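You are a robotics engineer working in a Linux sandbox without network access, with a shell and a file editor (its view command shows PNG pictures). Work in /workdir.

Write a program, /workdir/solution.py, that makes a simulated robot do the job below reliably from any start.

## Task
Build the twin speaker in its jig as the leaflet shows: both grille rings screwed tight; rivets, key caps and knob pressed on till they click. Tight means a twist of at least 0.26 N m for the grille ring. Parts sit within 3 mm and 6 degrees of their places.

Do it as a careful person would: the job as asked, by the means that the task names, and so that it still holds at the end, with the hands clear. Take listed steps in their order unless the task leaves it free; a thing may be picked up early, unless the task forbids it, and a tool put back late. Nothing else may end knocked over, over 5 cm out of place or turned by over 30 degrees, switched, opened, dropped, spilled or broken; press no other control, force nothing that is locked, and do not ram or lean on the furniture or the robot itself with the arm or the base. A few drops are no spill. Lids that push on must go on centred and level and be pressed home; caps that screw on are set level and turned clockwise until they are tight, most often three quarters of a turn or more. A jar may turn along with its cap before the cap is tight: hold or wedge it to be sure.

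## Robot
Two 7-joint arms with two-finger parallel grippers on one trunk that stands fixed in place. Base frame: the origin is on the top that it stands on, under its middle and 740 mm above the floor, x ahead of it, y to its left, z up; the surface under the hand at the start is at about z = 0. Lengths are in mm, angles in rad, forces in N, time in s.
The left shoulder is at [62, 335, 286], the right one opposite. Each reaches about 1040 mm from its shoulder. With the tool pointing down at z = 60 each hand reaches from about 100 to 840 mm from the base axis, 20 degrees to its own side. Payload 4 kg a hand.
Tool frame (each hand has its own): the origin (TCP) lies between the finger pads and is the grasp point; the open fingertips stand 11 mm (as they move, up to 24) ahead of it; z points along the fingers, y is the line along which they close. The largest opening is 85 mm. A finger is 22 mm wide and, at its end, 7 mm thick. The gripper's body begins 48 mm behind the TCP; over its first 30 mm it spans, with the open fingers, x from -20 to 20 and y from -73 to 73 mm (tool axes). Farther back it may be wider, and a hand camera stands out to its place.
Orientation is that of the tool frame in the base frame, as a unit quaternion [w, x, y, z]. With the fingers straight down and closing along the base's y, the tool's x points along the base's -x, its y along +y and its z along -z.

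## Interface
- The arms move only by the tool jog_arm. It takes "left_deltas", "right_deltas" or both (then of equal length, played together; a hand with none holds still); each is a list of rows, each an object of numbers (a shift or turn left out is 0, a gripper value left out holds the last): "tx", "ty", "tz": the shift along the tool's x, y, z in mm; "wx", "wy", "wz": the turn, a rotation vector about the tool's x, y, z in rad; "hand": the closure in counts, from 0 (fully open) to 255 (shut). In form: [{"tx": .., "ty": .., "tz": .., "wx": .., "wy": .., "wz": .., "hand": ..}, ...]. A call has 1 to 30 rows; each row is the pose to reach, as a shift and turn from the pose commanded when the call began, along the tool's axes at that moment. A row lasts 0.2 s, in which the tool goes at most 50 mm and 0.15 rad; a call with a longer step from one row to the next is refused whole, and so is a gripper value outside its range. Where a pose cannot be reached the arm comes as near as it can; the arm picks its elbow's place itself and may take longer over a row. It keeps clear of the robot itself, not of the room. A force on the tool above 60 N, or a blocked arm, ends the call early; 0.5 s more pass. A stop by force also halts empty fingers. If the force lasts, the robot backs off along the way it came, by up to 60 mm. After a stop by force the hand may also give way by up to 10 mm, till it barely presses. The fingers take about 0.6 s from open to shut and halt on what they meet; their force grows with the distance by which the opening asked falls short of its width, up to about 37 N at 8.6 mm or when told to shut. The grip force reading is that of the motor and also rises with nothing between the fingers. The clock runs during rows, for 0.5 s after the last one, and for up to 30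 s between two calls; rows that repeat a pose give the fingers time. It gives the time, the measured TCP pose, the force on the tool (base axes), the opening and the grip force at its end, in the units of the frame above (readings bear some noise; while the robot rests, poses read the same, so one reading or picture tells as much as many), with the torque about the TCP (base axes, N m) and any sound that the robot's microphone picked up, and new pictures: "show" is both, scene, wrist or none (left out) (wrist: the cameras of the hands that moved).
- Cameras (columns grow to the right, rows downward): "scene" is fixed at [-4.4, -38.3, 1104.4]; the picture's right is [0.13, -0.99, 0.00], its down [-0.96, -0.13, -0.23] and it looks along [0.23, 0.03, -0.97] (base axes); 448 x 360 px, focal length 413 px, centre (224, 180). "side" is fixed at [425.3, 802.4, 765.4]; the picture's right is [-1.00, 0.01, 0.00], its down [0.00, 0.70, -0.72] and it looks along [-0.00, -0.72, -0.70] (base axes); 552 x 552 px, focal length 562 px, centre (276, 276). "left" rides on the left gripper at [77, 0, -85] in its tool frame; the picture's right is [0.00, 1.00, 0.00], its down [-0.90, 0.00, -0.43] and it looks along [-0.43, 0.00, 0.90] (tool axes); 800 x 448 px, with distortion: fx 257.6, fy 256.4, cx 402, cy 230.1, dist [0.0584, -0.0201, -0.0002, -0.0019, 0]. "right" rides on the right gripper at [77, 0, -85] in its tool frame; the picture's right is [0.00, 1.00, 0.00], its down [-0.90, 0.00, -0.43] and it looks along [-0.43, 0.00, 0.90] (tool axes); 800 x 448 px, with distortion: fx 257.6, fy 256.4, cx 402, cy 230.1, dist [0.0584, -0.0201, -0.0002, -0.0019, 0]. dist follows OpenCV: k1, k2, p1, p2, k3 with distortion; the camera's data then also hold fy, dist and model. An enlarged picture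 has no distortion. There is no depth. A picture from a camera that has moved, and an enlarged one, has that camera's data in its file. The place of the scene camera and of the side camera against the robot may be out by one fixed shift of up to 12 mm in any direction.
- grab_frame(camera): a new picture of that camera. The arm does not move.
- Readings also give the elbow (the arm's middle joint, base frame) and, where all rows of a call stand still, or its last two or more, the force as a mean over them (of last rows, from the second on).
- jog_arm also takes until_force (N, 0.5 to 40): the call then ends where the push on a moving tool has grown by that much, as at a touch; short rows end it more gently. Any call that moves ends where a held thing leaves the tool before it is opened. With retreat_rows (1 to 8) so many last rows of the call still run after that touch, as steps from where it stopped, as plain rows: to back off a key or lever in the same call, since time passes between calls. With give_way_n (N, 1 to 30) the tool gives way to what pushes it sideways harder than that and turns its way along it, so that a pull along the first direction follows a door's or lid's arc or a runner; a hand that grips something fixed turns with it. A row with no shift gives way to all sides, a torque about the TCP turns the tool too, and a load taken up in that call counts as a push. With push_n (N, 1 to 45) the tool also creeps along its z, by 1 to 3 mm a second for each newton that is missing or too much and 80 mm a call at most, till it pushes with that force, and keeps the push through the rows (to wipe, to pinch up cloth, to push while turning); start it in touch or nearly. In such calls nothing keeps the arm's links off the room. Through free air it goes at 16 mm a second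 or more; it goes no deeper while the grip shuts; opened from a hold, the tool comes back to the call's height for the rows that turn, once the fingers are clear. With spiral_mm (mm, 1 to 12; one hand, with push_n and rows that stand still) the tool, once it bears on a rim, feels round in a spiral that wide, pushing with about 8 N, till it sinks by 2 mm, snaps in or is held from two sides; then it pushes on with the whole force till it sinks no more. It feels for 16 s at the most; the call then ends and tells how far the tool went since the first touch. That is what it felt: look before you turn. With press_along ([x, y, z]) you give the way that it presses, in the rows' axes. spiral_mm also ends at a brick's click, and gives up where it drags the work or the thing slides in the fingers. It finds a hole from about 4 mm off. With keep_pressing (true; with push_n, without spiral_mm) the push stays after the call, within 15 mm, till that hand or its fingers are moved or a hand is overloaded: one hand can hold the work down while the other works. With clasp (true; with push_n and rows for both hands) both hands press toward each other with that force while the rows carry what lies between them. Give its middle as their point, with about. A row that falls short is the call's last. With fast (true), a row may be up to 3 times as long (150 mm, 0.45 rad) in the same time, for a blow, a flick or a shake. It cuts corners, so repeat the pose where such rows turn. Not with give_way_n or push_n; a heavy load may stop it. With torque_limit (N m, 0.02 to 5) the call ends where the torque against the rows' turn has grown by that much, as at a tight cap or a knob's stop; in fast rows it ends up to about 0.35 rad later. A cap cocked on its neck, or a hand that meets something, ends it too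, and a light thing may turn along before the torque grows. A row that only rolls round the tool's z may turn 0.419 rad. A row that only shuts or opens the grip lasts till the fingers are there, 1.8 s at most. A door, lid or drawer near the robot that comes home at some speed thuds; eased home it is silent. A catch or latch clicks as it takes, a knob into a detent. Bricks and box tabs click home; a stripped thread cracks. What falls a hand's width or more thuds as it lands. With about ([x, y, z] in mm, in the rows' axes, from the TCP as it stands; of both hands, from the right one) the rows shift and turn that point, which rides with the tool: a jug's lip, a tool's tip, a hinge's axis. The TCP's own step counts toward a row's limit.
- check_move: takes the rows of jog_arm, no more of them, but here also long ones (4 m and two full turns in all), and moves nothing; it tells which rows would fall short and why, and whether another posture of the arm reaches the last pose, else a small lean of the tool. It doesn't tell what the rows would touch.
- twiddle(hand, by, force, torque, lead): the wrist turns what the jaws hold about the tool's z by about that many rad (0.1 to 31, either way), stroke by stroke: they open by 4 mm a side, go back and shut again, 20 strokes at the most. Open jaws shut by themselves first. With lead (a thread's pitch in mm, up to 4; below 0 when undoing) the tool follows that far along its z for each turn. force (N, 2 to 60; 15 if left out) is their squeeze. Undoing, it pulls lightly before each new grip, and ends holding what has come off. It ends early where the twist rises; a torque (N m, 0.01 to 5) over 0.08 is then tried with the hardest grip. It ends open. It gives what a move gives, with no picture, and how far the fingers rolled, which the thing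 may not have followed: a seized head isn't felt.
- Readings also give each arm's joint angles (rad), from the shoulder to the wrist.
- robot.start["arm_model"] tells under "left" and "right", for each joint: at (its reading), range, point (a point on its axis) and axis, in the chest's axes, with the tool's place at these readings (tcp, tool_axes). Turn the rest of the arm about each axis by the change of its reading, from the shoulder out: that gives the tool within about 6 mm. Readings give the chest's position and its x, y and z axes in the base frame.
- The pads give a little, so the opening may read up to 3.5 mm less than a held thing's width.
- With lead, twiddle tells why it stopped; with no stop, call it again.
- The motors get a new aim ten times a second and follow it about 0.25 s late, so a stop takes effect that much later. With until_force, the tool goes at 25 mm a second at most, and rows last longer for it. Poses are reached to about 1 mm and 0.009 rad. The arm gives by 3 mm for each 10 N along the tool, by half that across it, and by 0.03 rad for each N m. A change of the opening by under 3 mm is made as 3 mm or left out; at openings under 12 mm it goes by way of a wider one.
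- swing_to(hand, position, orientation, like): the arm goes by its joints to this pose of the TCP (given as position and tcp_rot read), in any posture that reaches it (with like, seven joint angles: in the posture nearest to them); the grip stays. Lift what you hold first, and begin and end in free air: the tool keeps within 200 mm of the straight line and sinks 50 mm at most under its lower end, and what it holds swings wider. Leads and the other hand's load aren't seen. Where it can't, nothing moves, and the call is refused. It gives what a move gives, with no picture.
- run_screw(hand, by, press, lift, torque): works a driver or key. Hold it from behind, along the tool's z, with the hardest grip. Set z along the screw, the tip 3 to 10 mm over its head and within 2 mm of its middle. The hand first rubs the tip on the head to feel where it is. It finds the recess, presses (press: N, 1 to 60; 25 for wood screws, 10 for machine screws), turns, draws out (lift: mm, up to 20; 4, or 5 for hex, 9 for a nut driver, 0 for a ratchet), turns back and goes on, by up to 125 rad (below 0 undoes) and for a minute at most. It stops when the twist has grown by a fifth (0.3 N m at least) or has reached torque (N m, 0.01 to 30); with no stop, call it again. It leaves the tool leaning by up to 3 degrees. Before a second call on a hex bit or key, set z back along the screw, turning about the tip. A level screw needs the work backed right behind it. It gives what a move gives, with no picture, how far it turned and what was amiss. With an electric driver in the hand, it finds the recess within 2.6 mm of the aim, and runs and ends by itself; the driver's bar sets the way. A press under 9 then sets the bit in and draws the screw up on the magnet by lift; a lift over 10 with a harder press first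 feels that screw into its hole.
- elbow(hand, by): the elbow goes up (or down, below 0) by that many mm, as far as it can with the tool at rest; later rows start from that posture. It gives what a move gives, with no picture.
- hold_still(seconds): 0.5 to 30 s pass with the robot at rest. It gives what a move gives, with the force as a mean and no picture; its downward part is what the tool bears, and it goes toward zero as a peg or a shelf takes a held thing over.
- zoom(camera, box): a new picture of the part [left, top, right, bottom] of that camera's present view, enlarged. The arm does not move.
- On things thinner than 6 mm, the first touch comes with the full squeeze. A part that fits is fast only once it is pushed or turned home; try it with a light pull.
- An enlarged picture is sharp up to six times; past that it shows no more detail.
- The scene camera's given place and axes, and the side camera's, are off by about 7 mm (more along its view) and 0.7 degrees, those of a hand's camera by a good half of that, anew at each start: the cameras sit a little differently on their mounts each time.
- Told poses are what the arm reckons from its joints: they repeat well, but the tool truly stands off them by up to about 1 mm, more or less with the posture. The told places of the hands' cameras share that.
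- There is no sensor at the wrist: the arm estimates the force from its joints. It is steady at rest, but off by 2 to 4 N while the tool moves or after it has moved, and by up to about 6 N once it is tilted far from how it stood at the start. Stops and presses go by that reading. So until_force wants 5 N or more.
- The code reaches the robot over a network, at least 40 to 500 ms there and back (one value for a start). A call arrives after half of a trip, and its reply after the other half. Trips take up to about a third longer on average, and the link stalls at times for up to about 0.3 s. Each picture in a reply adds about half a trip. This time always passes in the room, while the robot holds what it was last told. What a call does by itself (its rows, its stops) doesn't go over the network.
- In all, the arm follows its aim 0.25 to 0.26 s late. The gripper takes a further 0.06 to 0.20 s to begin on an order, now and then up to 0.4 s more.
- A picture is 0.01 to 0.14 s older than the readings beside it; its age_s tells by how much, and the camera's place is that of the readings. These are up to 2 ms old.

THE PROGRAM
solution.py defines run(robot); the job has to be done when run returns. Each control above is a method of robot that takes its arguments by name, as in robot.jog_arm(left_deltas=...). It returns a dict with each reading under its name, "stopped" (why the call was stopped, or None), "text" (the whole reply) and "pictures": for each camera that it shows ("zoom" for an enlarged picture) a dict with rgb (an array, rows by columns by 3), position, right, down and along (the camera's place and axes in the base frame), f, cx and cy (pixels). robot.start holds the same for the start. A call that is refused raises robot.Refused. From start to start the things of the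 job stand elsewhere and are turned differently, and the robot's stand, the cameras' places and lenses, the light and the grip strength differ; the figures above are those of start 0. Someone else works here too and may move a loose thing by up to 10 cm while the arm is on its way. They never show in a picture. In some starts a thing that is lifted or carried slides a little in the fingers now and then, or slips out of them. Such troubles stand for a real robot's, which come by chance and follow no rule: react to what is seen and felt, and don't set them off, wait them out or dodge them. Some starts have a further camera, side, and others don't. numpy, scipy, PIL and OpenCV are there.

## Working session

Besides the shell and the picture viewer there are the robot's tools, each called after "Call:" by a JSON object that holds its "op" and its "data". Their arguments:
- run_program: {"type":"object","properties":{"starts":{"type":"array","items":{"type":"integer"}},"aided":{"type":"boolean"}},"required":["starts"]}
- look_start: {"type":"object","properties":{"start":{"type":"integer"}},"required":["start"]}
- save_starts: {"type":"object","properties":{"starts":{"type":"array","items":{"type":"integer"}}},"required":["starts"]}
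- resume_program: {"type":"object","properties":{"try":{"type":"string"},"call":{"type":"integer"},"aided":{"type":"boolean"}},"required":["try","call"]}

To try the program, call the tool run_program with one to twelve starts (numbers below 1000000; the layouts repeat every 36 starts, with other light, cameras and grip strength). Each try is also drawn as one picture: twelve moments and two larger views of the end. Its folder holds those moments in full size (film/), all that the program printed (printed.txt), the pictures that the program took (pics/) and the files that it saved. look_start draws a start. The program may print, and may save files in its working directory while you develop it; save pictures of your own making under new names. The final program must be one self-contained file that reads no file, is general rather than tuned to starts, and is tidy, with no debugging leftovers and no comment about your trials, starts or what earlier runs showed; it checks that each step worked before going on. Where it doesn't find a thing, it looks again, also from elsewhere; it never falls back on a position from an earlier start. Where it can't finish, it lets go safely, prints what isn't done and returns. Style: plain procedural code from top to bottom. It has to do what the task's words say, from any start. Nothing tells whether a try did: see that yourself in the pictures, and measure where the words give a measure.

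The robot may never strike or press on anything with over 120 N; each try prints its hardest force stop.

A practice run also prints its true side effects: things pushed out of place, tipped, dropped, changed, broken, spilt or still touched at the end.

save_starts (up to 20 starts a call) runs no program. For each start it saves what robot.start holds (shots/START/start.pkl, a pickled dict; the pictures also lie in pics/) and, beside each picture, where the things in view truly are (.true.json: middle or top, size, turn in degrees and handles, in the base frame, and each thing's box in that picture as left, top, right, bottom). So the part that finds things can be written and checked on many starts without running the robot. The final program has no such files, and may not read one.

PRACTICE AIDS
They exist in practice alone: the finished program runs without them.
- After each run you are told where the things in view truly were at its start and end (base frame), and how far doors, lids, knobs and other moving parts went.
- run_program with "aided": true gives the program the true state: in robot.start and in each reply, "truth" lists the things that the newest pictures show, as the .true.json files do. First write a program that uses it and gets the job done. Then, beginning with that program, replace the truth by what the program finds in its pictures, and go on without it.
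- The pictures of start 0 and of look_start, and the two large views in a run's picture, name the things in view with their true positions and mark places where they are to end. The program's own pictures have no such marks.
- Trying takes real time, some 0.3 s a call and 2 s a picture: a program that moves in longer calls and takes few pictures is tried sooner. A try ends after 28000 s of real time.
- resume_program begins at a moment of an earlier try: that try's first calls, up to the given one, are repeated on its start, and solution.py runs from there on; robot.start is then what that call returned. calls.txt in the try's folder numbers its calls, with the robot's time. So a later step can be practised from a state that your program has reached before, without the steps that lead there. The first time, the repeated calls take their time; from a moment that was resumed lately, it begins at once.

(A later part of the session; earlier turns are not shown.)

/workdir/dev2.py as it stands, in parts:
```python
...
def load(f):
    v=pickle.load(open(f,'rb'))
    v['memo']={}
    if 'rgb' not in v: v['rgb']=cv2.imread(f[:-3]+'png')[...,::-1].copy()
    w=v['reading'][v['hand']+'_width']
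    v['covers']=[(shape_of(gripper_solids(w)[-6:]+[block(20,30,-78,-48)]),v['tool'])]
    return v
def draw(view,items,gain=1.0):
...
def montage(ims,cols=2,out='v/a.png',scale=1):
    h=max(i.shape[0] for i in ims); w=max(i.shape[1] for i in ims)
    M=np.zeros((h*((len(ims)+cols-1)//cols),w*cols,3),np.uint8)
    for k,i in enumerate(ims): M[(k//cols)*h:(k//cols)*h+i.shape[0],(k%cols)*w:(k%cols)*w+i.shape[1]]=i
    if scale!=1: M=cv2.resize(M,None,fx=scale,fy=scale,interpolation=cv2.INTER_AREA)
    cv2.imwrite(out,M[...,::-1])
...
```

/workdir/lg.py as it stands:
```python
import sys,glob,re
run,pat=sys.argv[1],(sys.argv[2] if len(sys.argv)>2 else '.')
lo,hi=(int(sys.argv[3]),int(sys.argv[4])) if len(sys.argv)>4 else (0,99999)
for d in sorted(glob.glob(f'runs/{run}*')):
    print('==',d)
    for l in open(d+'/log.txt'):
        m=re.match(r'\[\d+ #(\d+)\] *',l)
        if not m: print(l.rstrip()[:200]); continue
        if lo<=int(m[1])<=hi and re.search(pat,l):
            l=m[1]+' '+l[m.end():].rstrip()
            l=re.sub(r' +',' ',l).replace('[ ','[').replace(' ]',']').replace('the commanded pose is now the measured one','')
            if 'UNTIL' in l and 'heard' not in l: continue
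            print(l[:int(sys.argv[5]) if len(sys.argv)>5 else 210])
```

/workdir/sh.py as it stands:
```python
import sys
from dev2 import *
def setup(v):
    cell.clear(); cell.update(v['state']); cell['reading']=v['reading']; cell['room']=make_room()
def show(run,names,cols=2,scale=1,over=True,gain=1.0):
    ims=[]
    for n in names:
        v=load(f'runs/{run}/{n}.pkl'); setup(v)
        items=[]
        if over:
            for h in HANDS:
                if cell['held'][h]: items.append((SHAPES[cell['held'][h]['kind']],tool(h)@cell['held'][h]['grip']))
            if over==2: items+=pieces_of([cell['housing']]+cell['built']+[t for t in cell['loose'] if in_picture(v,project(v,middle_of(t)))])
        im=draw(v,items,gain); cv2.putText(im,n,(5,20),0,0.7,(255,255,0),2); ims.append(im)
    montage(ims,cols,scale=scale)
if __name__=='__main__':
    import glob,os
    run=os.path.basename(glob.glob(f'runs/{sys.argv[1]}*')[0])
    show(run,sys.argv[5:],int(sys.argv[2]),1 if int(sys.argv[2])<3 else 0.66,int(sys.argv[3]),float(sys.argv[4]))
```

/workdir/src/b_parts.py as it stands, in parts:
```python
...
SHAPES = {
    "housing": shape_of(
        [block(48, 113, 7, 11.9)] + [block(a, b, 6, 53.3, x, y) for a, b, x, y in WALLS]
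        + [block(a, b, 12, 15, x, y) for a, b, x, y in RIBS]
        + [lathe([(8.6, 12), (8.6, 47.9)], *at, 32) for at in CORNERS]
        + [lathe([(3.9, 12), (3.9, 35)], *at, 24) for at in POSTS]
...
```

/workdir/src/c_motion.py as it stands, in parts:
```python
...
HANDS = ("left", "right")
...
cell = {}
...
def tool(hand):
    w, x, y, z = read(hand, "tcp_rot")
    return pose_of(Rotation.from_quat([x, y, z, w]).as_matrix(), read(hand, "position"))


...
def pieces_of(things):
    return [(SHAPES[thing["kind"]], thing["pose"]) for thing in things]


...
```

View /workdir/v/a.png

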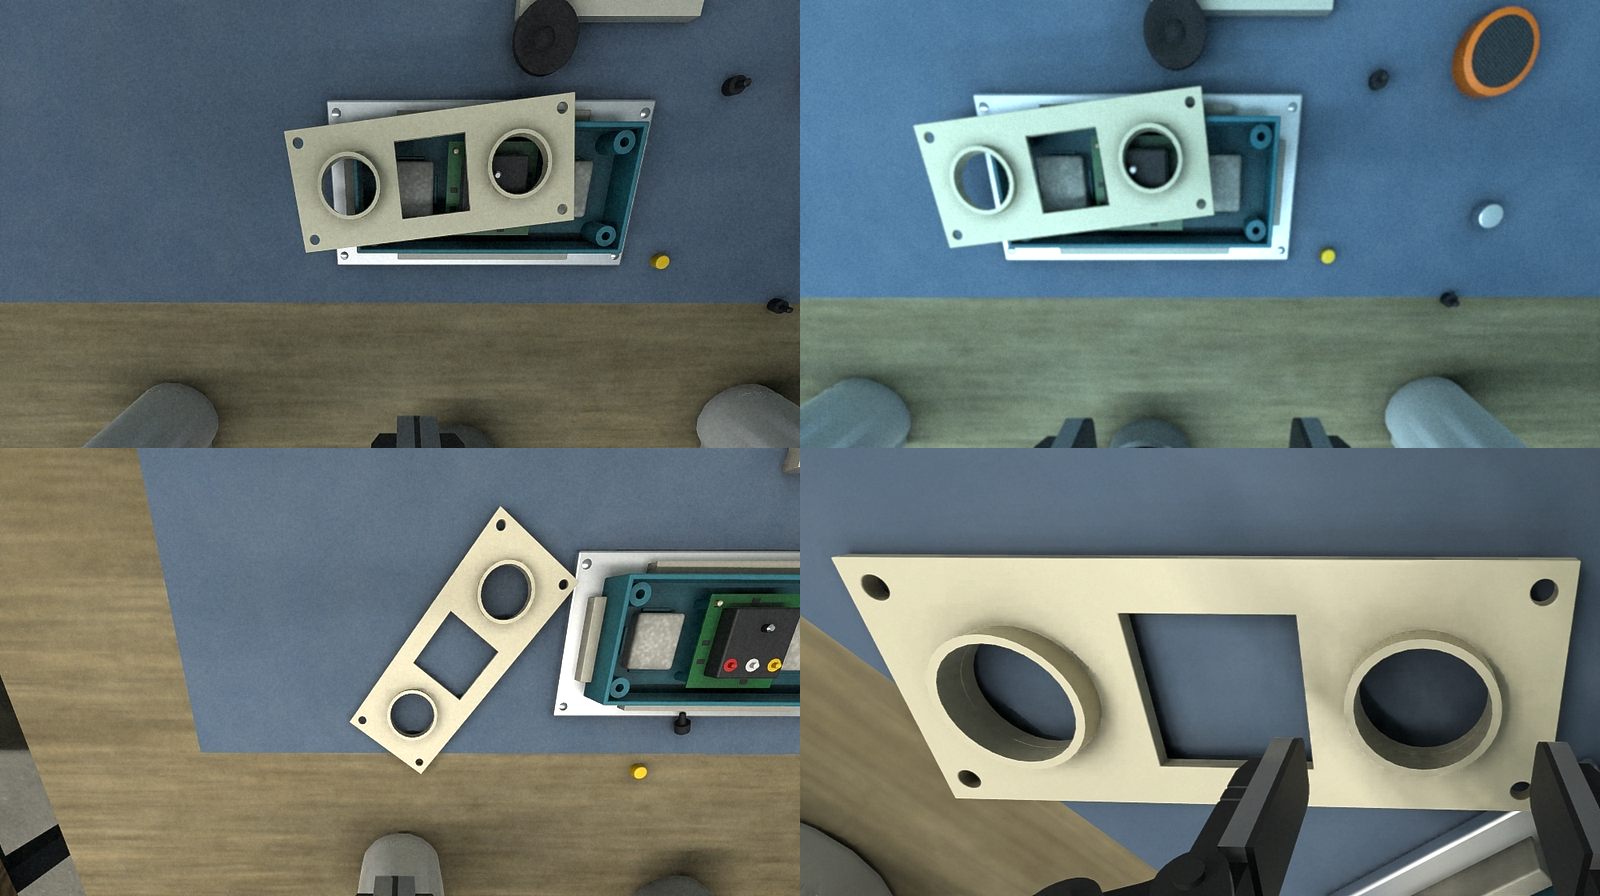

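```bash
cd /workdir; for s in 38 41 42; do python3 lg.py 020_start$s 'PLAN|MISHAP|touch|SEAT|twiddle|push ' 0 9999 150 | grep -v look | awk '/PLAN/{printf "\n%s",$0;next} /touch/{printf " | T %s",substr($0,index($0,"("),60);next} /SEAT/{printf " | S %s",substr($0,index($0,"SEAT")+5,36);next} {printf " | %s",substr($0,5,70)}' | sed -e 's/array(\[[^]]*\]), //; s/\[-*0\. -*0\.\] //g; s/PLAN //' | cut -c1-260; done
```

```text
 | uns/020_start38 | urvey [('front panel', [394.0, 469.0, 6.0], 0.88), ('rack', [451.0, 6.
42 felt pad ('left', 3.5, True)
58 felt pad ('left', 12.6, False) | T (0, 0) [-0.24 -0.06 -0.19] [1.11 -1.08 -2.68] | S felt pad 0.92 1.05 [0.19 0.86 -0.46]
76 felt pad ('left', 4.1, True)
94 felt pad ('left', 13.5, False) | T (0, 0) [-0.63 0.46 -0.4] [-5.24 -0.05 -3.62] | S felt pad 1.0 1.11 [0.46 -0.86 -0.12]
112 battery pack ('right', 4.1, True)
132 battery pack ('right', 16.3, False) | T (0, 0) [0.27 0.01 -2.83] [-0.78 -1.13 -0.21] | S battery pack 0.99 0.7 [-0. -0.16 0.4
151 amplifier board None | MISHAP amplifier board | survey [('front panel', [392.0, 471.0, 6.0], 0.68), ('rack', [451.0, 5
170 amplifier board ('left', 11.4, False) | T (0, 0) [-0.4 -0.18 -0.37] [-1.93 1.57 -0.91] | S amplifier board 0.93 0.77 [-0.45 -0.
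189 front panel ('left', 12.6, False) | T (0, 0) [0.84 0.21 -0.32] [2.41 -5.65 0.75] | S front panel 0.83 0.54 [-0.27 0.02 0.
208 push rivet ('right', 2.9, False) | place push rivet left 9.9 | T (0, 0) [-0.42 -0.47 -10.13] [-1.81 0.14 -0.79] | T (0, 0) [-0.39 -0.26 -0.3] [-0.01 2.84 0.2] | push 12 | push 18 | S push rivet 0.95 0.38 [-0.26 -0.09 0.
251 push rivet ('right', 3.1, False) | place push rivet left 9.7 | T (0, 0) [0.16 -0.33 -0.95] [1.12 0.13 -0.7] | push 12 | push 18 | S push rivet 0.95 0.22 [-0.2 0.06 0.08
289 push rivet ('left', 3.2, False) | place push rivet right 7.6 | T (0, 0) [-0.35 -0.18 -4.44] [8.28 -1.87 2.27] | T (0, 0) [-0.01 0.26 -4.38] [-6.4 0.87 3.38] | T (1.1, 0) [-0.13 -0.07 -9.59] [1.71 -2.06 1.88] | T (-1.1, 0) [-0.06 -0.18 0.2] [-0.64 -3.03 -7.
346 push rivet ('right', 4.2, False) | place push rivet left 10.8 | T (0, 0) [-0.49 0.33 0.03] [-0.18 0.45 1.47] | push 12 | push 18 | S push rivet 0.97 0.39 [-0.29 -0.05 0.
384 speaker driver ('left', 12.3, False) | T (0, 0) [-0.04 -0.31 -0.73] [1.26 3.69 3.12] | S speaker driver 0.98 0.88 [0.47 0.19 
404 speaker driver ('right', 2.9, True)
421 speaker driver ('right', 11.9, False) | T (0, 0) [-0.22 -0.25 -0.14] [-0.91 -5.02 0.53] | S speaker driver 0.95 0.64 [-0.21 0.26
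440 grille ring ('left', 3.7, True)
458 grille ring ('left', 9.8, False) | T (0, 0) [0.15 -0.49] [0.04 0.04 0.21] [0.83 2.36 -2.25] | S grille ring 1.0 0.26 [0.09 0.18 -0.0 | >> twiddle ['fingers rolled: 9.617', 'strokes: 6', 'stopped: the twist | S grille ring 1.0 1.22 [-1.12 -0.26 -0
484 grille ring ('left', 10.8, False) | T (0, 0) [-0.04 0.51] [-0.01 -0.01 0.15] [0.05 -6.41 -0.48] | S grille ring 1.0 0.41 [0.14 -0.29 0.1 | >> twiddle ['fingers rolled: 9.233', 'strokes: 5', 'stopped: the twist | S grille ring 1.0 0.92 [-0.8 0.41 -0.0
510 red key cap ('left', 13.5, False) | T (0, 0) [0.59 0.29 -0.85] [-1.41 -1.41 0.38] | push 12 | S red key cap 1.0 0.75 [-0.49 -0.55 -0
531 white key cap ('left', 20.2, False) | T (0, 0) [0.36 0.08 -1.29] [1.07 1.42 0.12] | push 12 | S white key cap 1.0 0.53 [-0.15 -0.48 
552 yellow key cap ('left', 14.7, False) | T (0, 0) [0.08 0.01 0.05] [-0.78 -3.42 2.78] | S yellow key cap 1.0 0.48 [0.09 -0.46 
572 knob ('left', 12.0, False) | T (0, 0) [-0.7 -0.22 -0.32] [1.46 2. 2.15] | push 12 | push 18 | S knob 0.8 0.32 [0.11 -0.3 -0.03] [0.3
 | uns/020_start41 | urvey [('front panel', [493.0, 473.0, 6.0], 0.94), ('rack', [450.0, 5.
42 felt pad ('left', 13.0, False) | T (0, 0) [0.02 -0.59 -0.7] [2.12 -6.52 1.25] | S felt pad 0.89 0.83 [-0.02 0.71 0.28]
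60 felt pad ('left', 14.0, False) | T (0, 0) [0.01 0.52 0.09] [1.19 -0.36 -2.34] | S felt pad 0.99 0.89 [0.76 -0.25 -0.13
80 battery pack ('left', 4.1, True)
98 battery pack ('left', 15.9, False) | T (0, 0) [0.34 -0.56 -1.84] [-3.79 6.07 -1.12] | S battery pack 1.0 1.23 [1. -0.52 0.44
117 amplifier board ('left', 11.5, False) | T (0, 0) [0.26 -0.01 -0.67] [1.45 3.77 -1.41] | S amplifier board 0.92 0.81 [0.36 -0.0
137 front panel ('left', 12.3, False) | T (0, 0) [0.23 0.5 -0.46] [0.62 3.21 -0.57] | S front panel 0.88 0.97 [0.18 -0.69 0.
156 push rivet ('left', 2.9, False) | place push rivet right 11.2 | T (0, 0) [-0.4 0.34 -1.11] [0.4 -3.26 -0.62] | push 12 | push 18 | S push rivet 0.93 1.33 [-0.48 1.19 -0.
197 push rivet ('left', 3.0, False) | place push rivet right 10.9 | T (0, 0) [-0.51 0.23 -0.35] [-1.58 -1.17 -3.99] | push 12 | push 18 | S push rivet 0.81 0.64 [0.06 0.6 -0.18
240 push rivet ('left', 3.0, False) | place push rivet right 8.6 | T (0, 0) [0.16 -0.35 -10.84] [4.19 -0.28 -1.64] | T (0, 0) [-0.14 -0.19 -4.66] [-5.03 3.4 -1.46] | T (1.1, 0) [-0.65 -0.51 -9.99] [-0.8 -3.98 8.45] | T (-1.1, 0) [-0.19 0.43 0.03] [-0.92 0.3 -3
296 push rivet ('right', 5.2, False) | place push rivet left 10.2 | T (0, 0) [-0.37 0.21 -0.97] [1.06 2.62 -3.65] | push 12 | push 18 | S push rivet 0.99 1.1 [-0.8 -0.7 -0.17
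335 speaker driver ('left', 12.1, False) | T (0, 0) [-0.02 -0.67 -0.82] [1.73 1.39 0.54] | S speaker driver 0.99 1.65 [1.01 -0.36
353 speaker driver ('left', 13.6, False) | T (0, 0) [-0.57 0.33 -1.01] [1.25 2.28 1.27] | S speaker driver 0.99 1.25 [0.57 -0.25
371 grille ring ('left', 10.5, False) | T (0, 0) [0.16 -0.26] [0.02 -0.09 -0.56] [-1.12 0.2 -0.22] | S grille ring 1.0 0.65 [0.21 -0.04 0.5 | >> twiddle ['fingers rolled: 9.617', 'strokes: 6', 'stopped: the twist | S grille ring 1.0 1.1 [-0.66 -0.7 0.35
395 grille ring ('right', 3.1, True)
412 grille ring ('right', 10.2, False) | T (0, 0) [-0.24 -0.2] [-0.18 0.2 -0.48] [0.35 1.15 -2.18] | S grille ring 0.99 0.78 [0.18 -0.47 0. | >> twiddle ['fingers rolled: 9.529', 'strokes: 5', 'stopped: the twist | S grille ring 0.99 1.15 [-0.08 1.1 0.2
437 red key cap ('left', 2.9, True)
456 red key cap ('left', 12.7, False) | T (0, 0) [0.46 -0.33 -1.56] [-1.04 0.76 -3.49] | push 12 | S red key cap 1.0 0.41 [0.34 0.04 0.22
477 white key cap ('right', 3.6, True)
496 white key cap ('right', 14.1, False) | T (0, 0) [0.55 0.15 -1.75] [-5.44 1.07 2.15] | push 12 | S white key cap 1.0 0.61 [0.5 0.27 0.2
517 yellow key cap ('right', 13.1, False) | T (0, 0) [0.8 0.46 -1.01] [1.67 -0.57 2.18] | push 12 | S yellow key cap 1.0 0.49 [0.03 0.48 0
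538 knob ('right', 11.7, False) | T (0, 0) [0.72 0.16 -4.88] [1.15 1.12 3.02] | T (0, 0) [0.23 -0.04 -4.67] [-6.81 -4.92 -4.78] | T (1.1, 0) [0.08 -0.09 -5.39] [1.15 1.12 3.12] | T (-1.1, 0) [0. -0.29 1.44] [3.16 1.12 -3.03] | T (0, 1.1) [-0.32 -0.84 -4.93] [-
619 knob ('left', 11.9, False) | T (0, 0) [0.57 0.34 -4.39] [0.22 -2.43 2.25] | T (0, 0) [-0.09 0.35 -4.23] [0.21 -0.45 -3.94] | T (1.1, 0) [0.09 -0.17 -4.27] [0.21 -0.42 4.] | T (-1.1, 0) [-0.38 -0.02 -3.07] [2.21 -0.44 -3.87] | push 12 | push 18 | S knob 0.7
 | uns/020_start42 | urvey [('front panel', [432.0, 408.0, 6.0], 0.92), ('rack', [450.0, 6.
42 felt pad ('left', 4.0, True)
60 felt pad ('left', 13.1, False) | T (0, 0) [0.65 -0.98 -0.63] [0.28 0.74 2.] | S felt pad 0.96 0.53 [-0.02 0.49 -0.] 
79 felt pad ('left', 3.8, True)
98 felt pad ('left', 14.1, False) | T (0, 0) [-0.45 -0.18 -0.52] [-0.87 2.06 -0.1] | S felt pad 1.0 0.85 [0.34 -0.77 -0.03]
117 battery pack ('left', 16.5, False) | T (0, 0) [0.65 -0.14 -2.37] [-2.03 -1.77 2.15] | S battery pack 1.0 0.85 [0.46 0.15 0.4
137 amplifier board ('left', 11.6, False) | T (0, 0) [0.15 -0.07 -0.56] [-0.43 2.76 2.5] | S amplifier board 0.93 1.09 [0.13 -0.1
157 front panel ('left', 12.6, False) | T (0, 0) [0.26 -0.13 -0.35] [-0.38 -0.57 -0.39] | S front panel 0.87 0.3 [0.19 0.01 0.08
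176 push rivet ('right', 2.9, False) | place push rivet left 9.0 | T (0, 0) [-0.39 -0.34 -0.58] [-0.87 -0.59 -3.38] | push 12 | S push rivet 0.95 0.28 [-0.15 0.09 0.2
212 push rivet ('right', 3.1, False) | place push rivet left 9.6 | T (0, 0) [0.03 -0.12 -0.39] [0.2 3.92 1.45] | push 12 | S push rivet 0.95 0.38 [0.27 -0.05 0.2
250 push rivet ('left', 3.1, False) | place push rivet right 8.8 | T (0, 0) [-0.39 -0.03 -4.67] [-3.32 -3.79 4.57] | T (0, 0) [-0.41 -0.26 -8.57] [1.55 -1.88 -3.64] | T (1.1, 0) [0.12 0.41 -10.15] [-1.8 -3.11 2.87] | T (-1.1, 0) [0.02 0.34 0.77] [-0.02 -1.48 -
304 push rivet None | MISHAP push rivet | survey [('rack', [450.0, 5.0, 8.0], 0.9), ('grille ring', [322.0, -306
323 push rivet ('right', 15.6, False) | place push rivet left 9.9 | T (0, 0) [-0.37 -0.14 -0.17] [2.85 3.88 -3.72] | push 12 | S push rivet 0.97 0.61 [0.38 0.37 0.3]
357 speaker driver ('left', 11.8, False) | T (0, 0) [0.17 0.14 -0.5] [0.77 -4.25 -1.01] | S speaker driver 0.99 0.45 [-0.19 -0.2
375 speaker driver ('left', 12.9, False) | T (0, 0) [-0.33 0.11 -0.66] [-2.09 -1.92 -3.48] | S speaker driver 0.98 0.81 [0.18 0.03 
393 grille ring ('left', 10.3, False) | T (0, 0) [0.37 -0.21] [-0.08 -0.12 -0.36] [-0.92 -2.15 -3.13] | S grille ring 0.99 0.35 [0.01 0.25 0.1 | >> twiddle ['fingers rolled: 9.617', 'strokes: 6', 'stopped: the twist | S grille ring 1.0 0.77 [-0.33 -0.62 0.
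419 grille ring ('right', 3.3, True)
436 grille ring ('right', 10.4, False) | T (0, 0) [-1.06 1.36] [1.54 -0.94 -11.73] [-2.55 -0.12 -5.22] | T (0, 0) [-0.49 3.2] [3.57 -0.36 -11.49] [-0.03 1.24 2.91] | T (1.1, 0) [-0.29 2.95] [3.26 -0.92 -11.19] [-1.74 -0.07 -0.12 | T (-1.1, 0) [-0.07 3.13] [3.9
496 red key cap ('right', 13.3, False) | T (0, 0) [0.39 0. -1.25] [0.37 2.81 0.28] | push 12 | S red key cap 1.0 0.44 [-0.24 0.15 0.3
517 white key cap ('right', 13.7, False) | T (0, 0) [0.7 0.26 -1.64] [-2.83 0.01 1.83] | push 12 | S white key cap 1.0 0.45 [0.18 0.32 0.
538 yellow key cap ('right', 13.6, False) | T (0, 0) [0.34 -0.21 -1.48] [-0.85 2.56 2.53] | push 12 | S yellow key cap 1.0 0.64 [0.55 0.24 0
559 knob ('right', 11.5, False) | T (0, 0) [0.09 -0.47 -0.98] [-0.07 0.52 -2.61] | push 12 | push 18 | S knob 0.82 0.48 [0.08 0.46 -0.05] [-0
```

```bash
cd /workdir; python3 lg.py 020_start38 'held|locate|touch|SEAT' 289 346 150;  python3 lg.py 020_start41 'held|locate|touch|SEAT|push|heard' 538 660 150; python3 lg.py 020_start42 'held|locate|touch|SEAT' 436 495 150
```

```text
== runs/020_start38
289 SEAT push rivet 0.95 0.22 [-0.2 0.06 0.08] [0.1 0.19 -0.]
305 held 0.99 [-0.16 0.03 0.06] [2. -6.32 -0.16]
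323 held 0.83 [-1.41 0.66 0.43] [1.09 15.57 -0.22]
324 locate housing 0.91 [0.81 -0.24 0.29] 0.3 [311.04 89.51 0.22]
326 touch push rivet (0, 0) [0. 0.] [-0.35 -0.18 -4.44] [8.28 -1.87 2.27]
328 held 0.8 [-0.14 0.01 0.11] [-0.3 3.67 -0.64]
329 locate housing 1.0 [-0.26 -0.08 0.36] -1.2 [310.78 89.43 0.58]
331 touch push rivet (0, 0) [0. 0.] [-0.01 0.26 -4.38] [-6.4 0.87 3.38]
333 held 0.78 [0.53 -0.03 -0.61] [-0.18 -11.81 0.22]
334 locate housing 0.99 [0.12 0.05 0.1] -1.7 [310.91 89.48 0.68]
336 touch push rivet (1.1, 0) [0. 0.] [-0.13 -0.07 -9.59] [1.71 -2.06 1.88]
338 held 0.82 [0.1 -0.04 -0.11] [-1.09 -2.6 1.09]
339 locate housing 1.0 [0.21 0.08 0.17] -0.9 [311.12 89.56 0.85]
341 touch push rivet (-1.1, 0) [0. 0.] [-0.06 -0.18 0.2] [-0.64 -3.03 -7.93]
346 SEAT push rivet 0.99 0.49 [0.14 -0.07 0.45] [0.61 1.21 -0.]
== runs/020_start41
538 SEAT yellow key cap 1.0 0.49 [0.03 0.48 0.09] [-0.2 -0.06 0.]
552 held 0.94 [-2.93 -0.1 2.5] [0. 0. 0.]
553 locate amplifier board 0.52 [0.09 -0.06 -0.05] 0.2 [310.52 90.23 35.51]
555 touch knob (0, 0) [-0. -0.] [0.72 0.16 -4.88] [1.15 1.12 3.02]
557 held 0.93 [0.09 -0.06 -0.13] [0. 0. 0.]
558 locate amplifier board 0.88 [-0.02 0.66 -0.06] 0.2 [310.4 90.96 35.51]
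560 touch knob (0, 0) [-0. -0.] [0.23 -0.04 -4.67] [-6.81 -4.92 -4.78]
562 held 0.95 [0.11 -0.04 -0.1] [0. 0. 0.]
563 locate amplifier board 0.91 [0.16 0.19 -0.02] -0.1 [310.57 91.15 35.49]
565 touch knob (1.1, 0) [-0. -0.] [0.08 -0.09 -5.39] [1.15 1.12 3.12]
567 held 0.93 [0.1 0.01 -0.06] [0. 0. 0.]
568 locate amplifier board 0.97 [0.25 -0.02 -0.01] -0.2 [310.82 91.13 35.48]
570 touch knob (-1.1, 0) [-0. -0.] [0. -0.29 1.44] [3.16 1.12 -3.03]
572 held 0.94 [0.09 0.01 -0.16] [0. 0. 0.]
573 locate amplifier board 0.93 [-0.05 0.25 0.09] -0.0 [310.76 91.38 35.57]
575 touch knob (0, 1.1) [-0. -0.] [-0.32 -0.84 -4.93] [-2.85 3.1 0.91]
577 held 0.96 [0.09 0.04 -0.05] [0. 0. 0.]
578 locate amplifier board 0.8 [-0.02 -0.19 0.02] -0.2 [310.74 91.19 35.59]
580 touch knob (0, -1.1) [-0. -0.] [-0.9 0.29 -4.66] [3.17 -2.88 0.74]
582 held 0.97 [0.09 -0.01 -0.15] [0. 0. 0.]
583 locate amplifier board 0.91 [0.06 0.32 -0.] -0.0 [310.8 91.51 35.58]
585 touch knob (2.2, 0) [-0. -0.] [-0.28 0.42 -5.8] [-6.84 -0.91 0.68]
587 held 0.94 [0.07 0.06 -0.04] [0. 0. 0.]
588 locate amplifier board 1.0 [0.18 -0.1 0.19] -0.1 [310.99 91.41 35.77]
590 touch knob (-2.2, 0) [-0. -0.] [0.5 -0.14 -4.37] [3.16 -0.88 2.6]
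595 held 0.99 [0.08 -0.01 -0.21] [0. 0. 0.]
633 held 0.95 [-2.2 -0.13 2.48] [0. 0. 0.]
634 locate amplifier board 0.97 [0.1 -0.01 0.05] 0.2 [311.09 91.4 35.82]
636 touch knob (0, 0) [-0. -0.] [0.57 0.34 -4.39] [0.22 -2.43 2.25]
638 held 0.92 [0.05 -0.04 -0.09] [0. 0. 0.]
639 locate amplifier board 0.97 [0.01 -0.45 0.24] -0.2 [311.1 90.95 36.06]
641 touch knob (0, 0) [-0. -0.] [-0.09 0.35 -4.23] [0.21 -0.45 -3.94]
643 held 0.93 [0.06 -0.02 -0.06] [0. 0. 0.]
644 locate amplifier board 0.96 [0.08 -0.11 0.22] -0.1 [311.18 90.84 36.27]
646 touch knob (1.1, 0) [-0. -0.] [0.09 -0.17 -4.27] [0.21 -0.42 4.]
648 held 0.91 [0.06 0.02 0.01] [0. 0. 0.]
649 locate amplifier board 0.97 [0.14 0.03 0.1] 0.1 [311.31 90.87 36.37]
651 touch knob (-1.1, 0) [-0. -0.] [-0.38 -0.02 -3.07] [2.21 -0.44 -3.87]
652 push 12
653 >> jog_arm ['heard: snap'] {'heard': 'snap'}
653 push 18
656 SEAT knob 0.78 0.57 [0.09 -0.52 -0.23] [0.06 0.18 0.]
== runs/020_start42
449 held 0.99 [0.1 0.18 0.18] [-1.56 1.95 6.39]
450 locate front panel 0.99 [0.3 -1.6 -0.] 2.5 [310.84 89.24 47.58]
450 locate speaker driver 0.0 [0. 0. 0.] 0.0 [309.91 24.44 35.71]
452 touch grille ring (0, 0) [-1.06 1.36] [1.54 -0.94 -11.73] [-2.55 -0.12 -5.22]
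454 held 0.99 [-0.02 0.01 -0.06] [-0.1 -32.6 6.97]
455 locate front panel 1.0 [0.18 -0.07 0.39] 1.2 [311.02 89.17 47.98]
455 locate speaker driver 0.89 [0.83 1.78 -0.37] 0.0 [310.74 26.22 35.34]
457 touch grille ring (0, 0) [-0.49 3.2] [3.57 -0.36 -11.49] [-0.03 1.24 2.91]
459 held 0.99 [-0.04 -0.03 0.05] [-0.32 -11.19 5.01]
460 locate front panel 1.0 [0.23 0.07 0.29] 0.5 [311.25 89.24 48.26]
460 locate speaker driver 0.85 [0.46 -0.18 0.04] 0.0 [311.2 26.04 35.38]
462 touch grille ring (1.1, 0) [-0.29 2.95] [3.26 -0.92 -11.19] [-1.74 -0.07 -0.12]
464 held 0.99 [-0.01 0.01 0.01] [0.3 -0.05 3.07]
465 locate front panel 1.0 [-0.08 0.07 0.25] -0.4 [311.17 89.31 48.51]
465 locate speaker driver 0.71 [0.12 0.25 -0.04] 0.0 [311.32 26.29 35.34]
467 touch grille ring (-1.1, 0) [-0.07 3.13] [3.98 -0.42 -11.1] [-1.43 -0.12 2.57]
469 held 0.99 [0.01 0.01 -0.02] [-0.37 -8.43 4.98]
470 locate front panel 1.0 [-0.19 -0.05 -0.11] 0.0 [310.98 89.26 48.39]
470 locate speaker driver 0.87 [-0.24 -0.28 0.07] 0.0 [311.08 26.01 35.41]
472 touch grille ring (0, 1.1) [-0.12 2.9] [3.7 0.4 -10.97] [3.96 -2.82 -0.75]
474 held 0.99 [-0. -0. -0.] [0.34 -4.29 4.69]
475 locate front panel 1.0 [0.21 0.22 0.02] -0.4 [311.19 89.48 48.41]
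475 locate speaker driver 0.9 [0.15 0.11 -0.01] 0.0 [311.23 26.12 35.39]
477 touch grille ring (0, -1.1) [-0.15 2.79] [3.18 0.02 -11.08] [-1.19 -1.55 -5.06]
479 held 0.99 [0. -0.01 -0.01] [-0.42 -3.33 2.12]
480 locate front panel 1.0 [-0.18 -0.11 -0.31] -0.1 [311.01 89.37 48.1]
480 locate speaker driver 0.84 [-0.24 0.08 0.] 0.0 [311. 26.2 35.39]
482 touch grille ring (2.2, 0) [-0.21 2.98] [4.06 0.09 -11.31] [-3.43 4.98 5.43]
484 held 0.99 [-0.05 0.01 0.04] [0.59 -22.06 3.1]
485 locate front panel 1.0 [-0.19 -0.03 0.25] -1.0 [310.83 89.34 48.36]
485 locate speaker driver 0.63 [0. 0.26 -0.04] 0.0 [311. 26.45 35.35]
489 touch grille ring (-2.2, 0) [0.05 3.26] [1.18 0.2 0.44] [-0.06 -0.03 0.49]
492 SEAT grille ring 1.0 0.85 [0.04 -0.65 -0.53] [-0.29 0. -0.]
```

```bash
cd /workdir; ls runs/020_start38 | grep -E "(held|base)7.*png"; python3 - <<'E'
from sh import *
ims=[]
for run,n,o in [('020_start38','held7_2',0),('020_start38','held7_3',1),('020_start38','base7_2',2),('020_start42','base12_2',2),('020_start42','base12_3',0),('020_start41','base16_2',2)]:
    v=load(f'runs/{run}/{n}.pkl'); setup(v); items=[]
    if o:
        items+=[(SHAPES[cell['held'][h]['kind']],tool(h)@cell['held'][h]['grip']) for h in HANDS if cell['held'][h]]
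    if o==2: items+=pieces_of([cell['housing']]+cell['built'][3:])
    ims.append(draw(v,items,1.3))
montage(ims,2)
E
```

```text
base7.png
base7_2.png
base7_3.png
base7_4.png
held7.png
held7_2.png
held7_3.png
held7_4.png
held7_5.png
```

View /workdir/v/a.png

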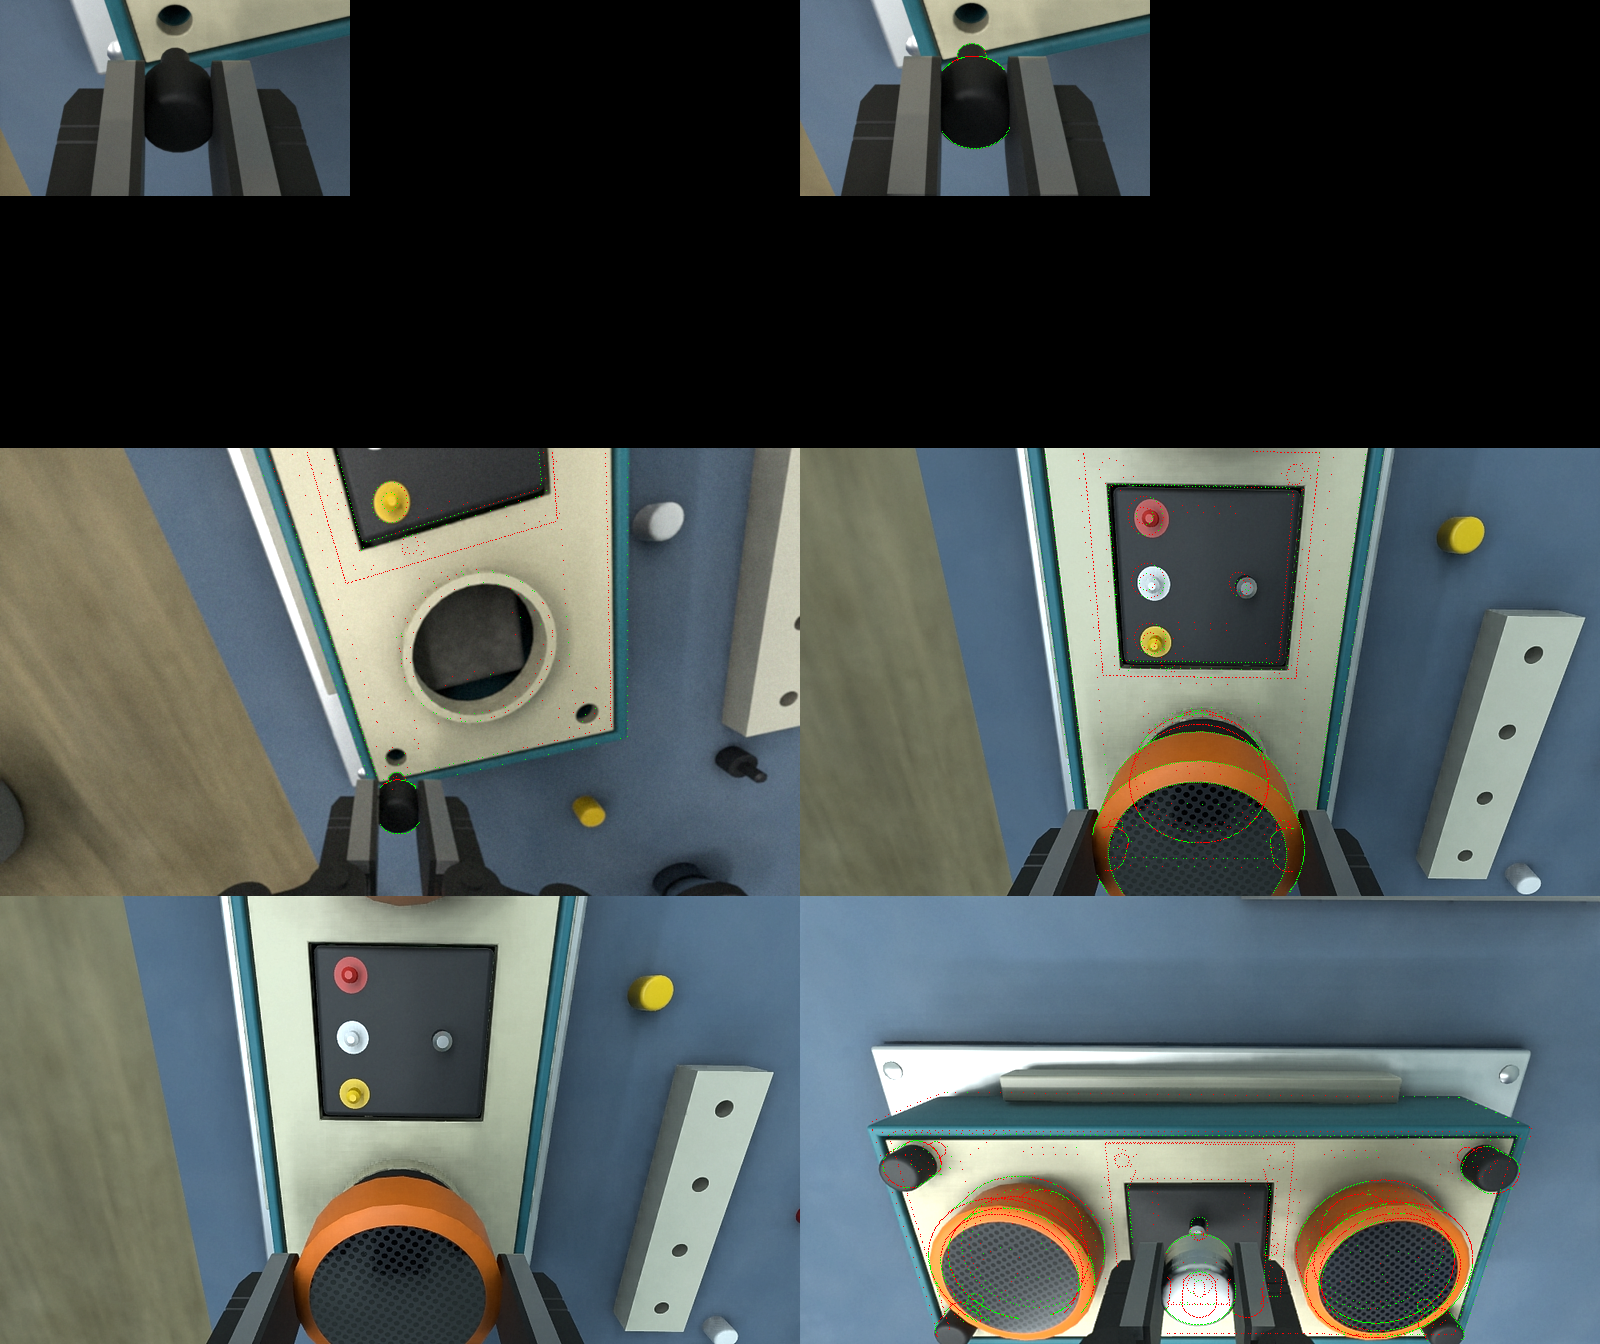

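```bash
cd /workdir; python3 lg.py 020_start38 'look|held|locate|touch' 572 600 150; python3 lg.py 020_start42 'look|held|locate|touch' 559 600 150; python3 lg.py 020_start41 'look|held' 538 552 150;  python3 - <<'E'
from sh import *
ims=[]
for run in ['020_start38','020_start41','020_start42']:
  for n,o in [('take16a',2),('take16b',2),('held16',1),('seat16',0)]:
    v=load(f'runs/{run}/{n}.pkl'); setup(v); items=[]
    if o==1: items+=[(SHAPES[cell['held'][h]['kind']],tool(h)@cell['held'][h]['grip']) for h in HANDS if cell['held'][h]]
    if o==2: items+=pieces_of([t for t in cell['loose'] if t['kind']=='knob'])
    im=draw(v,items,1.2); h,w=im.shape[:2]; im=im[max(h//2-100,0):h//2+100,max(w//2-100,0):w//2+100]
    ims.append(cv2.resize(im,None,fx=2,fy=2,interpolation=cv2.INTER_NEAREST))
montage(ims,4)
E
```

```text
== runs/020_start38
577 look1 knob 0.58 [-0.59 -0.59 0.]
579 look2 knob 0.88 [0.06 -0.02 -1.45] [301.45 -199.65 -1.45]
586 held 0.95 [-0.11 0.04 0.08] [0. 0. 0.]
587 locate amplifier board 0.65 [-0.15 -0.72 -0.03] -0.2 [310.68 89.6 35.03]
589 touch knob (0, 0) [-0. 0.] [-0.7 -0.22 -0.32] [1.46 2. 2.15]
== runs/020_start42
564 look1 knob 0.7 [-0.25 -0.8 0.]
566 look2 knob 0.79 [0.05 -0.12 0.08] [462.15 -119.97 0.08]
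573 held 0.96 [-0.86 -0.03 0.28] [0. 0. 0.]
574 locate amplifier board 0.88 [-0. 0.59 0.01] 0.3 [309.4 90.54 34.59]
576 touch knob (0, 0) [-0. -0.] [0.09 -0.47 -0.98] [-0.07 0.52 -2.61]
== runs/020_start41
543 look1 knob 0.73 [-2.72 2.35 0.]
545 look2 knob 0.77 [0.03 -0.38 0.44] [407.49 -127.81 0.44]
552 held 0.94 [-2.93 -0.1 2.5] [0. 0. 0.]
```

View /workdir/v/a.png

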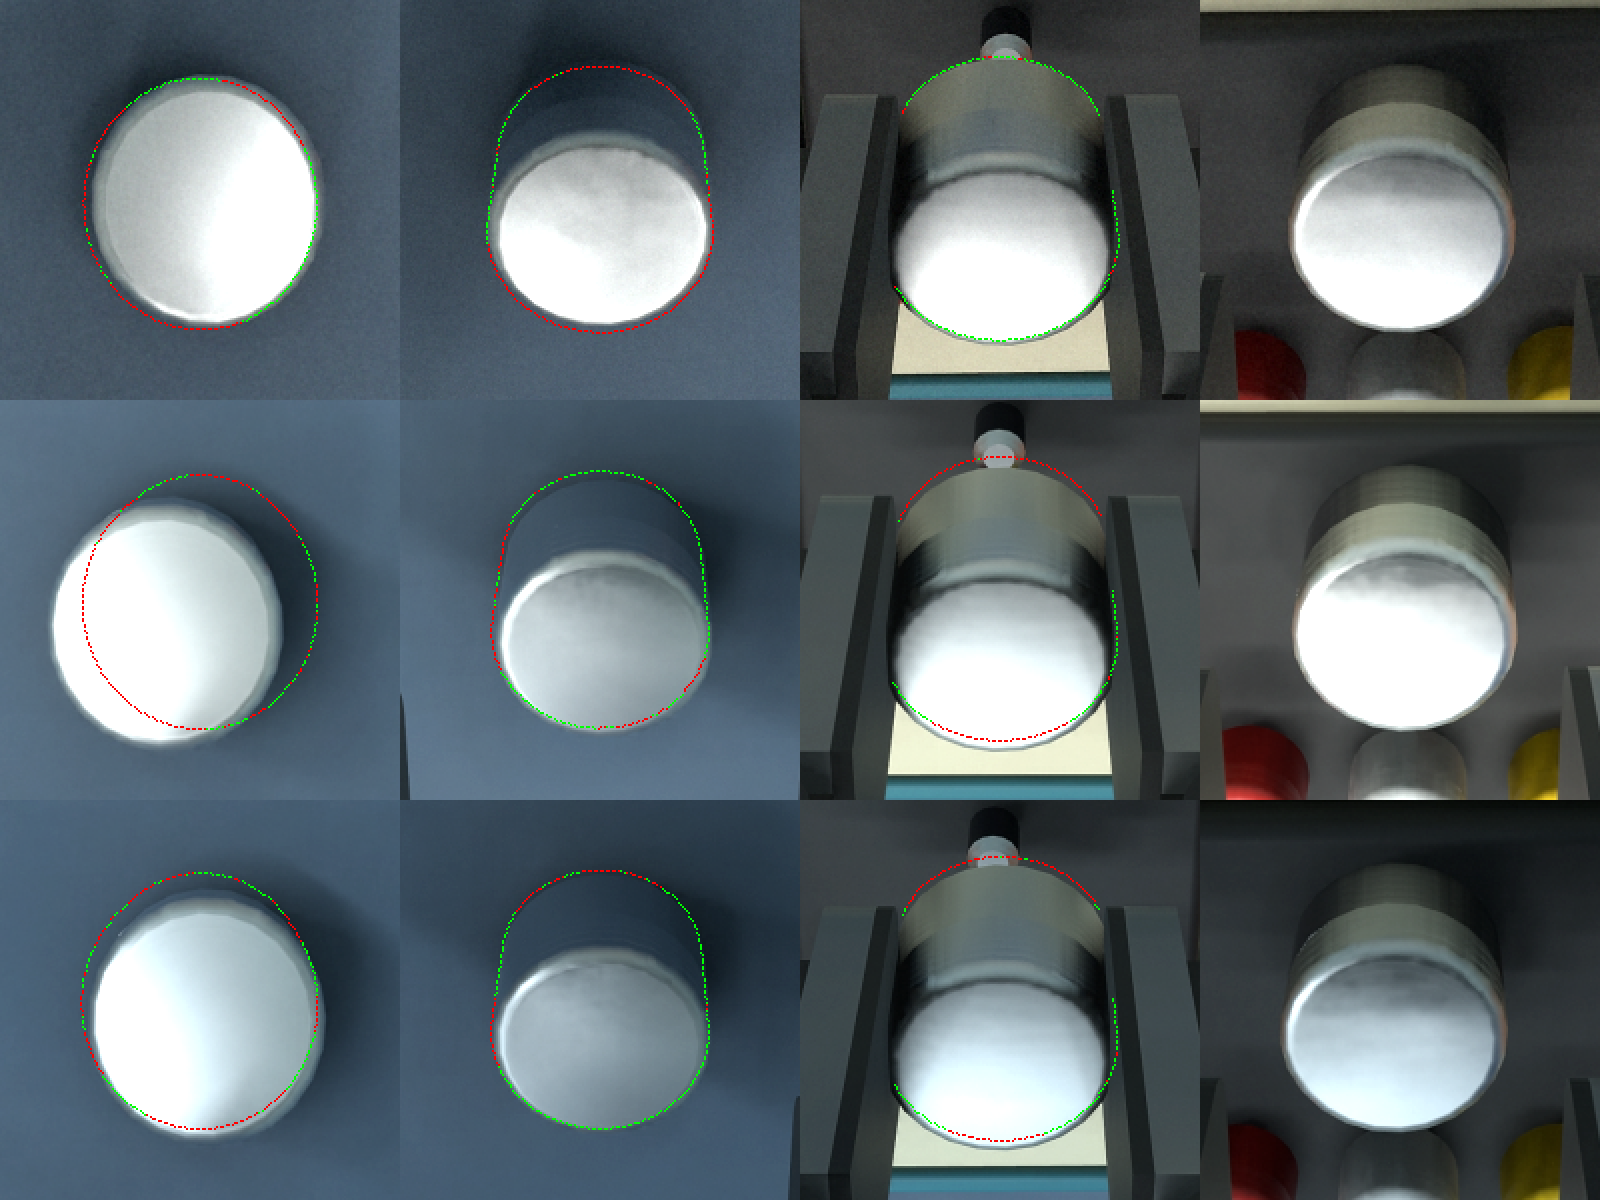

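```bash
cd /workdir; cat pfit.py; python3 - <<'E'
from sh import *
ims=[]
for run in ['020_start38','020_start41','020_start42']:
  for n in ['take13b','held13','take14b','held14','seat14','take15b']:
    v=load(f'runs/{run}/{n}.pkl'); setup(v)
    im=draw(v,[],1.2); h,w=im.shape[:2]; im=im[max(h//2-65,0):h//2+65,max(w//2-65,0):w//2+65]
    ims.append(cv2.resize(im,None,fx=2,fy=2,interpolation=cv2.INTER_CUBIC))
montage(ims,6)
E
```

```text
from sh import *
def pfit(fn,p0,groups,free=None,reaches=(8,6,5,4,3,3,2,2,2),prior=3.0):
    """groups: list of (pose, freedom, views). Fit params + poses"""
    names=list(p0); x=np.array([p0[k] for k in names],float); x0=x.copy(); poses=[g[0] for g in groups]
    for reach in reaches:
        shape=fn(**dict(zip(names,x))); alts=[fn(**dict(zip(names,x+1e-3*np.eye(len(x))[k])))['points'] for k in range(len(x))]
        R=[];G=[];W=[]
        for gi,(g,pose) in enumerate(zip(groups,poses)):
            for v in g[2]:
                P,N,(E,S)=edge_points(shape,pose,v,2500); uv=project(v,apply(pose,P)); gap,cl=nearest_edges(v,uv,N,reach)
                J=np.zeros((len(P),len(x)+6*len(groups)))
                for k,A in enumerate(alts): J[:,k]=((project(v,apply(pose,A[E[:,0]]*(1-S)+A[E[:,1]]*S))-uv)*N).sum(1)*1e3*prior
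                for k in range(6): J[:,len(x)+6*gi+k]=((project(v,apply(nudged(pose,1e-3*np.eye(6)[k]),P))-uv)*N).sum(1)*1e3*g[1][k]
                R.append(J);G.append(gap);W.append(cl)
        R=np.vstack(R);G=np.concatenate(G);C=np.concatenate(W); st=np.zeros(R.shape[1])
        for _ in range(4):
            w=0.1*C/(1+((G-R@st)/(0.4*reach))**2)**2
            b=R.T@(G*w); b[:len(x)]-=(x-x0)/prior
            st=np.linalg.solve(R.T@(R*w[:,None])+np.eye(len(st)),b)
        x+=st[:len(x)]*prior
        poses=[nudged(p,st[len(x)+6*i:len(x)+6*i+6]*np.array(groups[i][1])) for i,p in enumerate(poses)]
    print('found',np.mean((np.abs(G-R@st)<2)&(C>.15)),{k:round(v,2) for k,v in zip(names,x.tolist())})
    for g,p in zip(groups,poses): print('  ',p[:3,3],(inverse(g[0])@p)[:3,3],1e3*rotvec(inverse(g[0])@p))
    return fn(**dict(zip(names,x))),poses
def view(run,n):
    v=load(glob.glob(f'runs/{run}*/{n}.pkl')[0]); setup(v); h=v['hand']
    v['covers']=[(shape_of(gripper_solids(read(h,'width'))[6:]), tool(h))]
    return v
```

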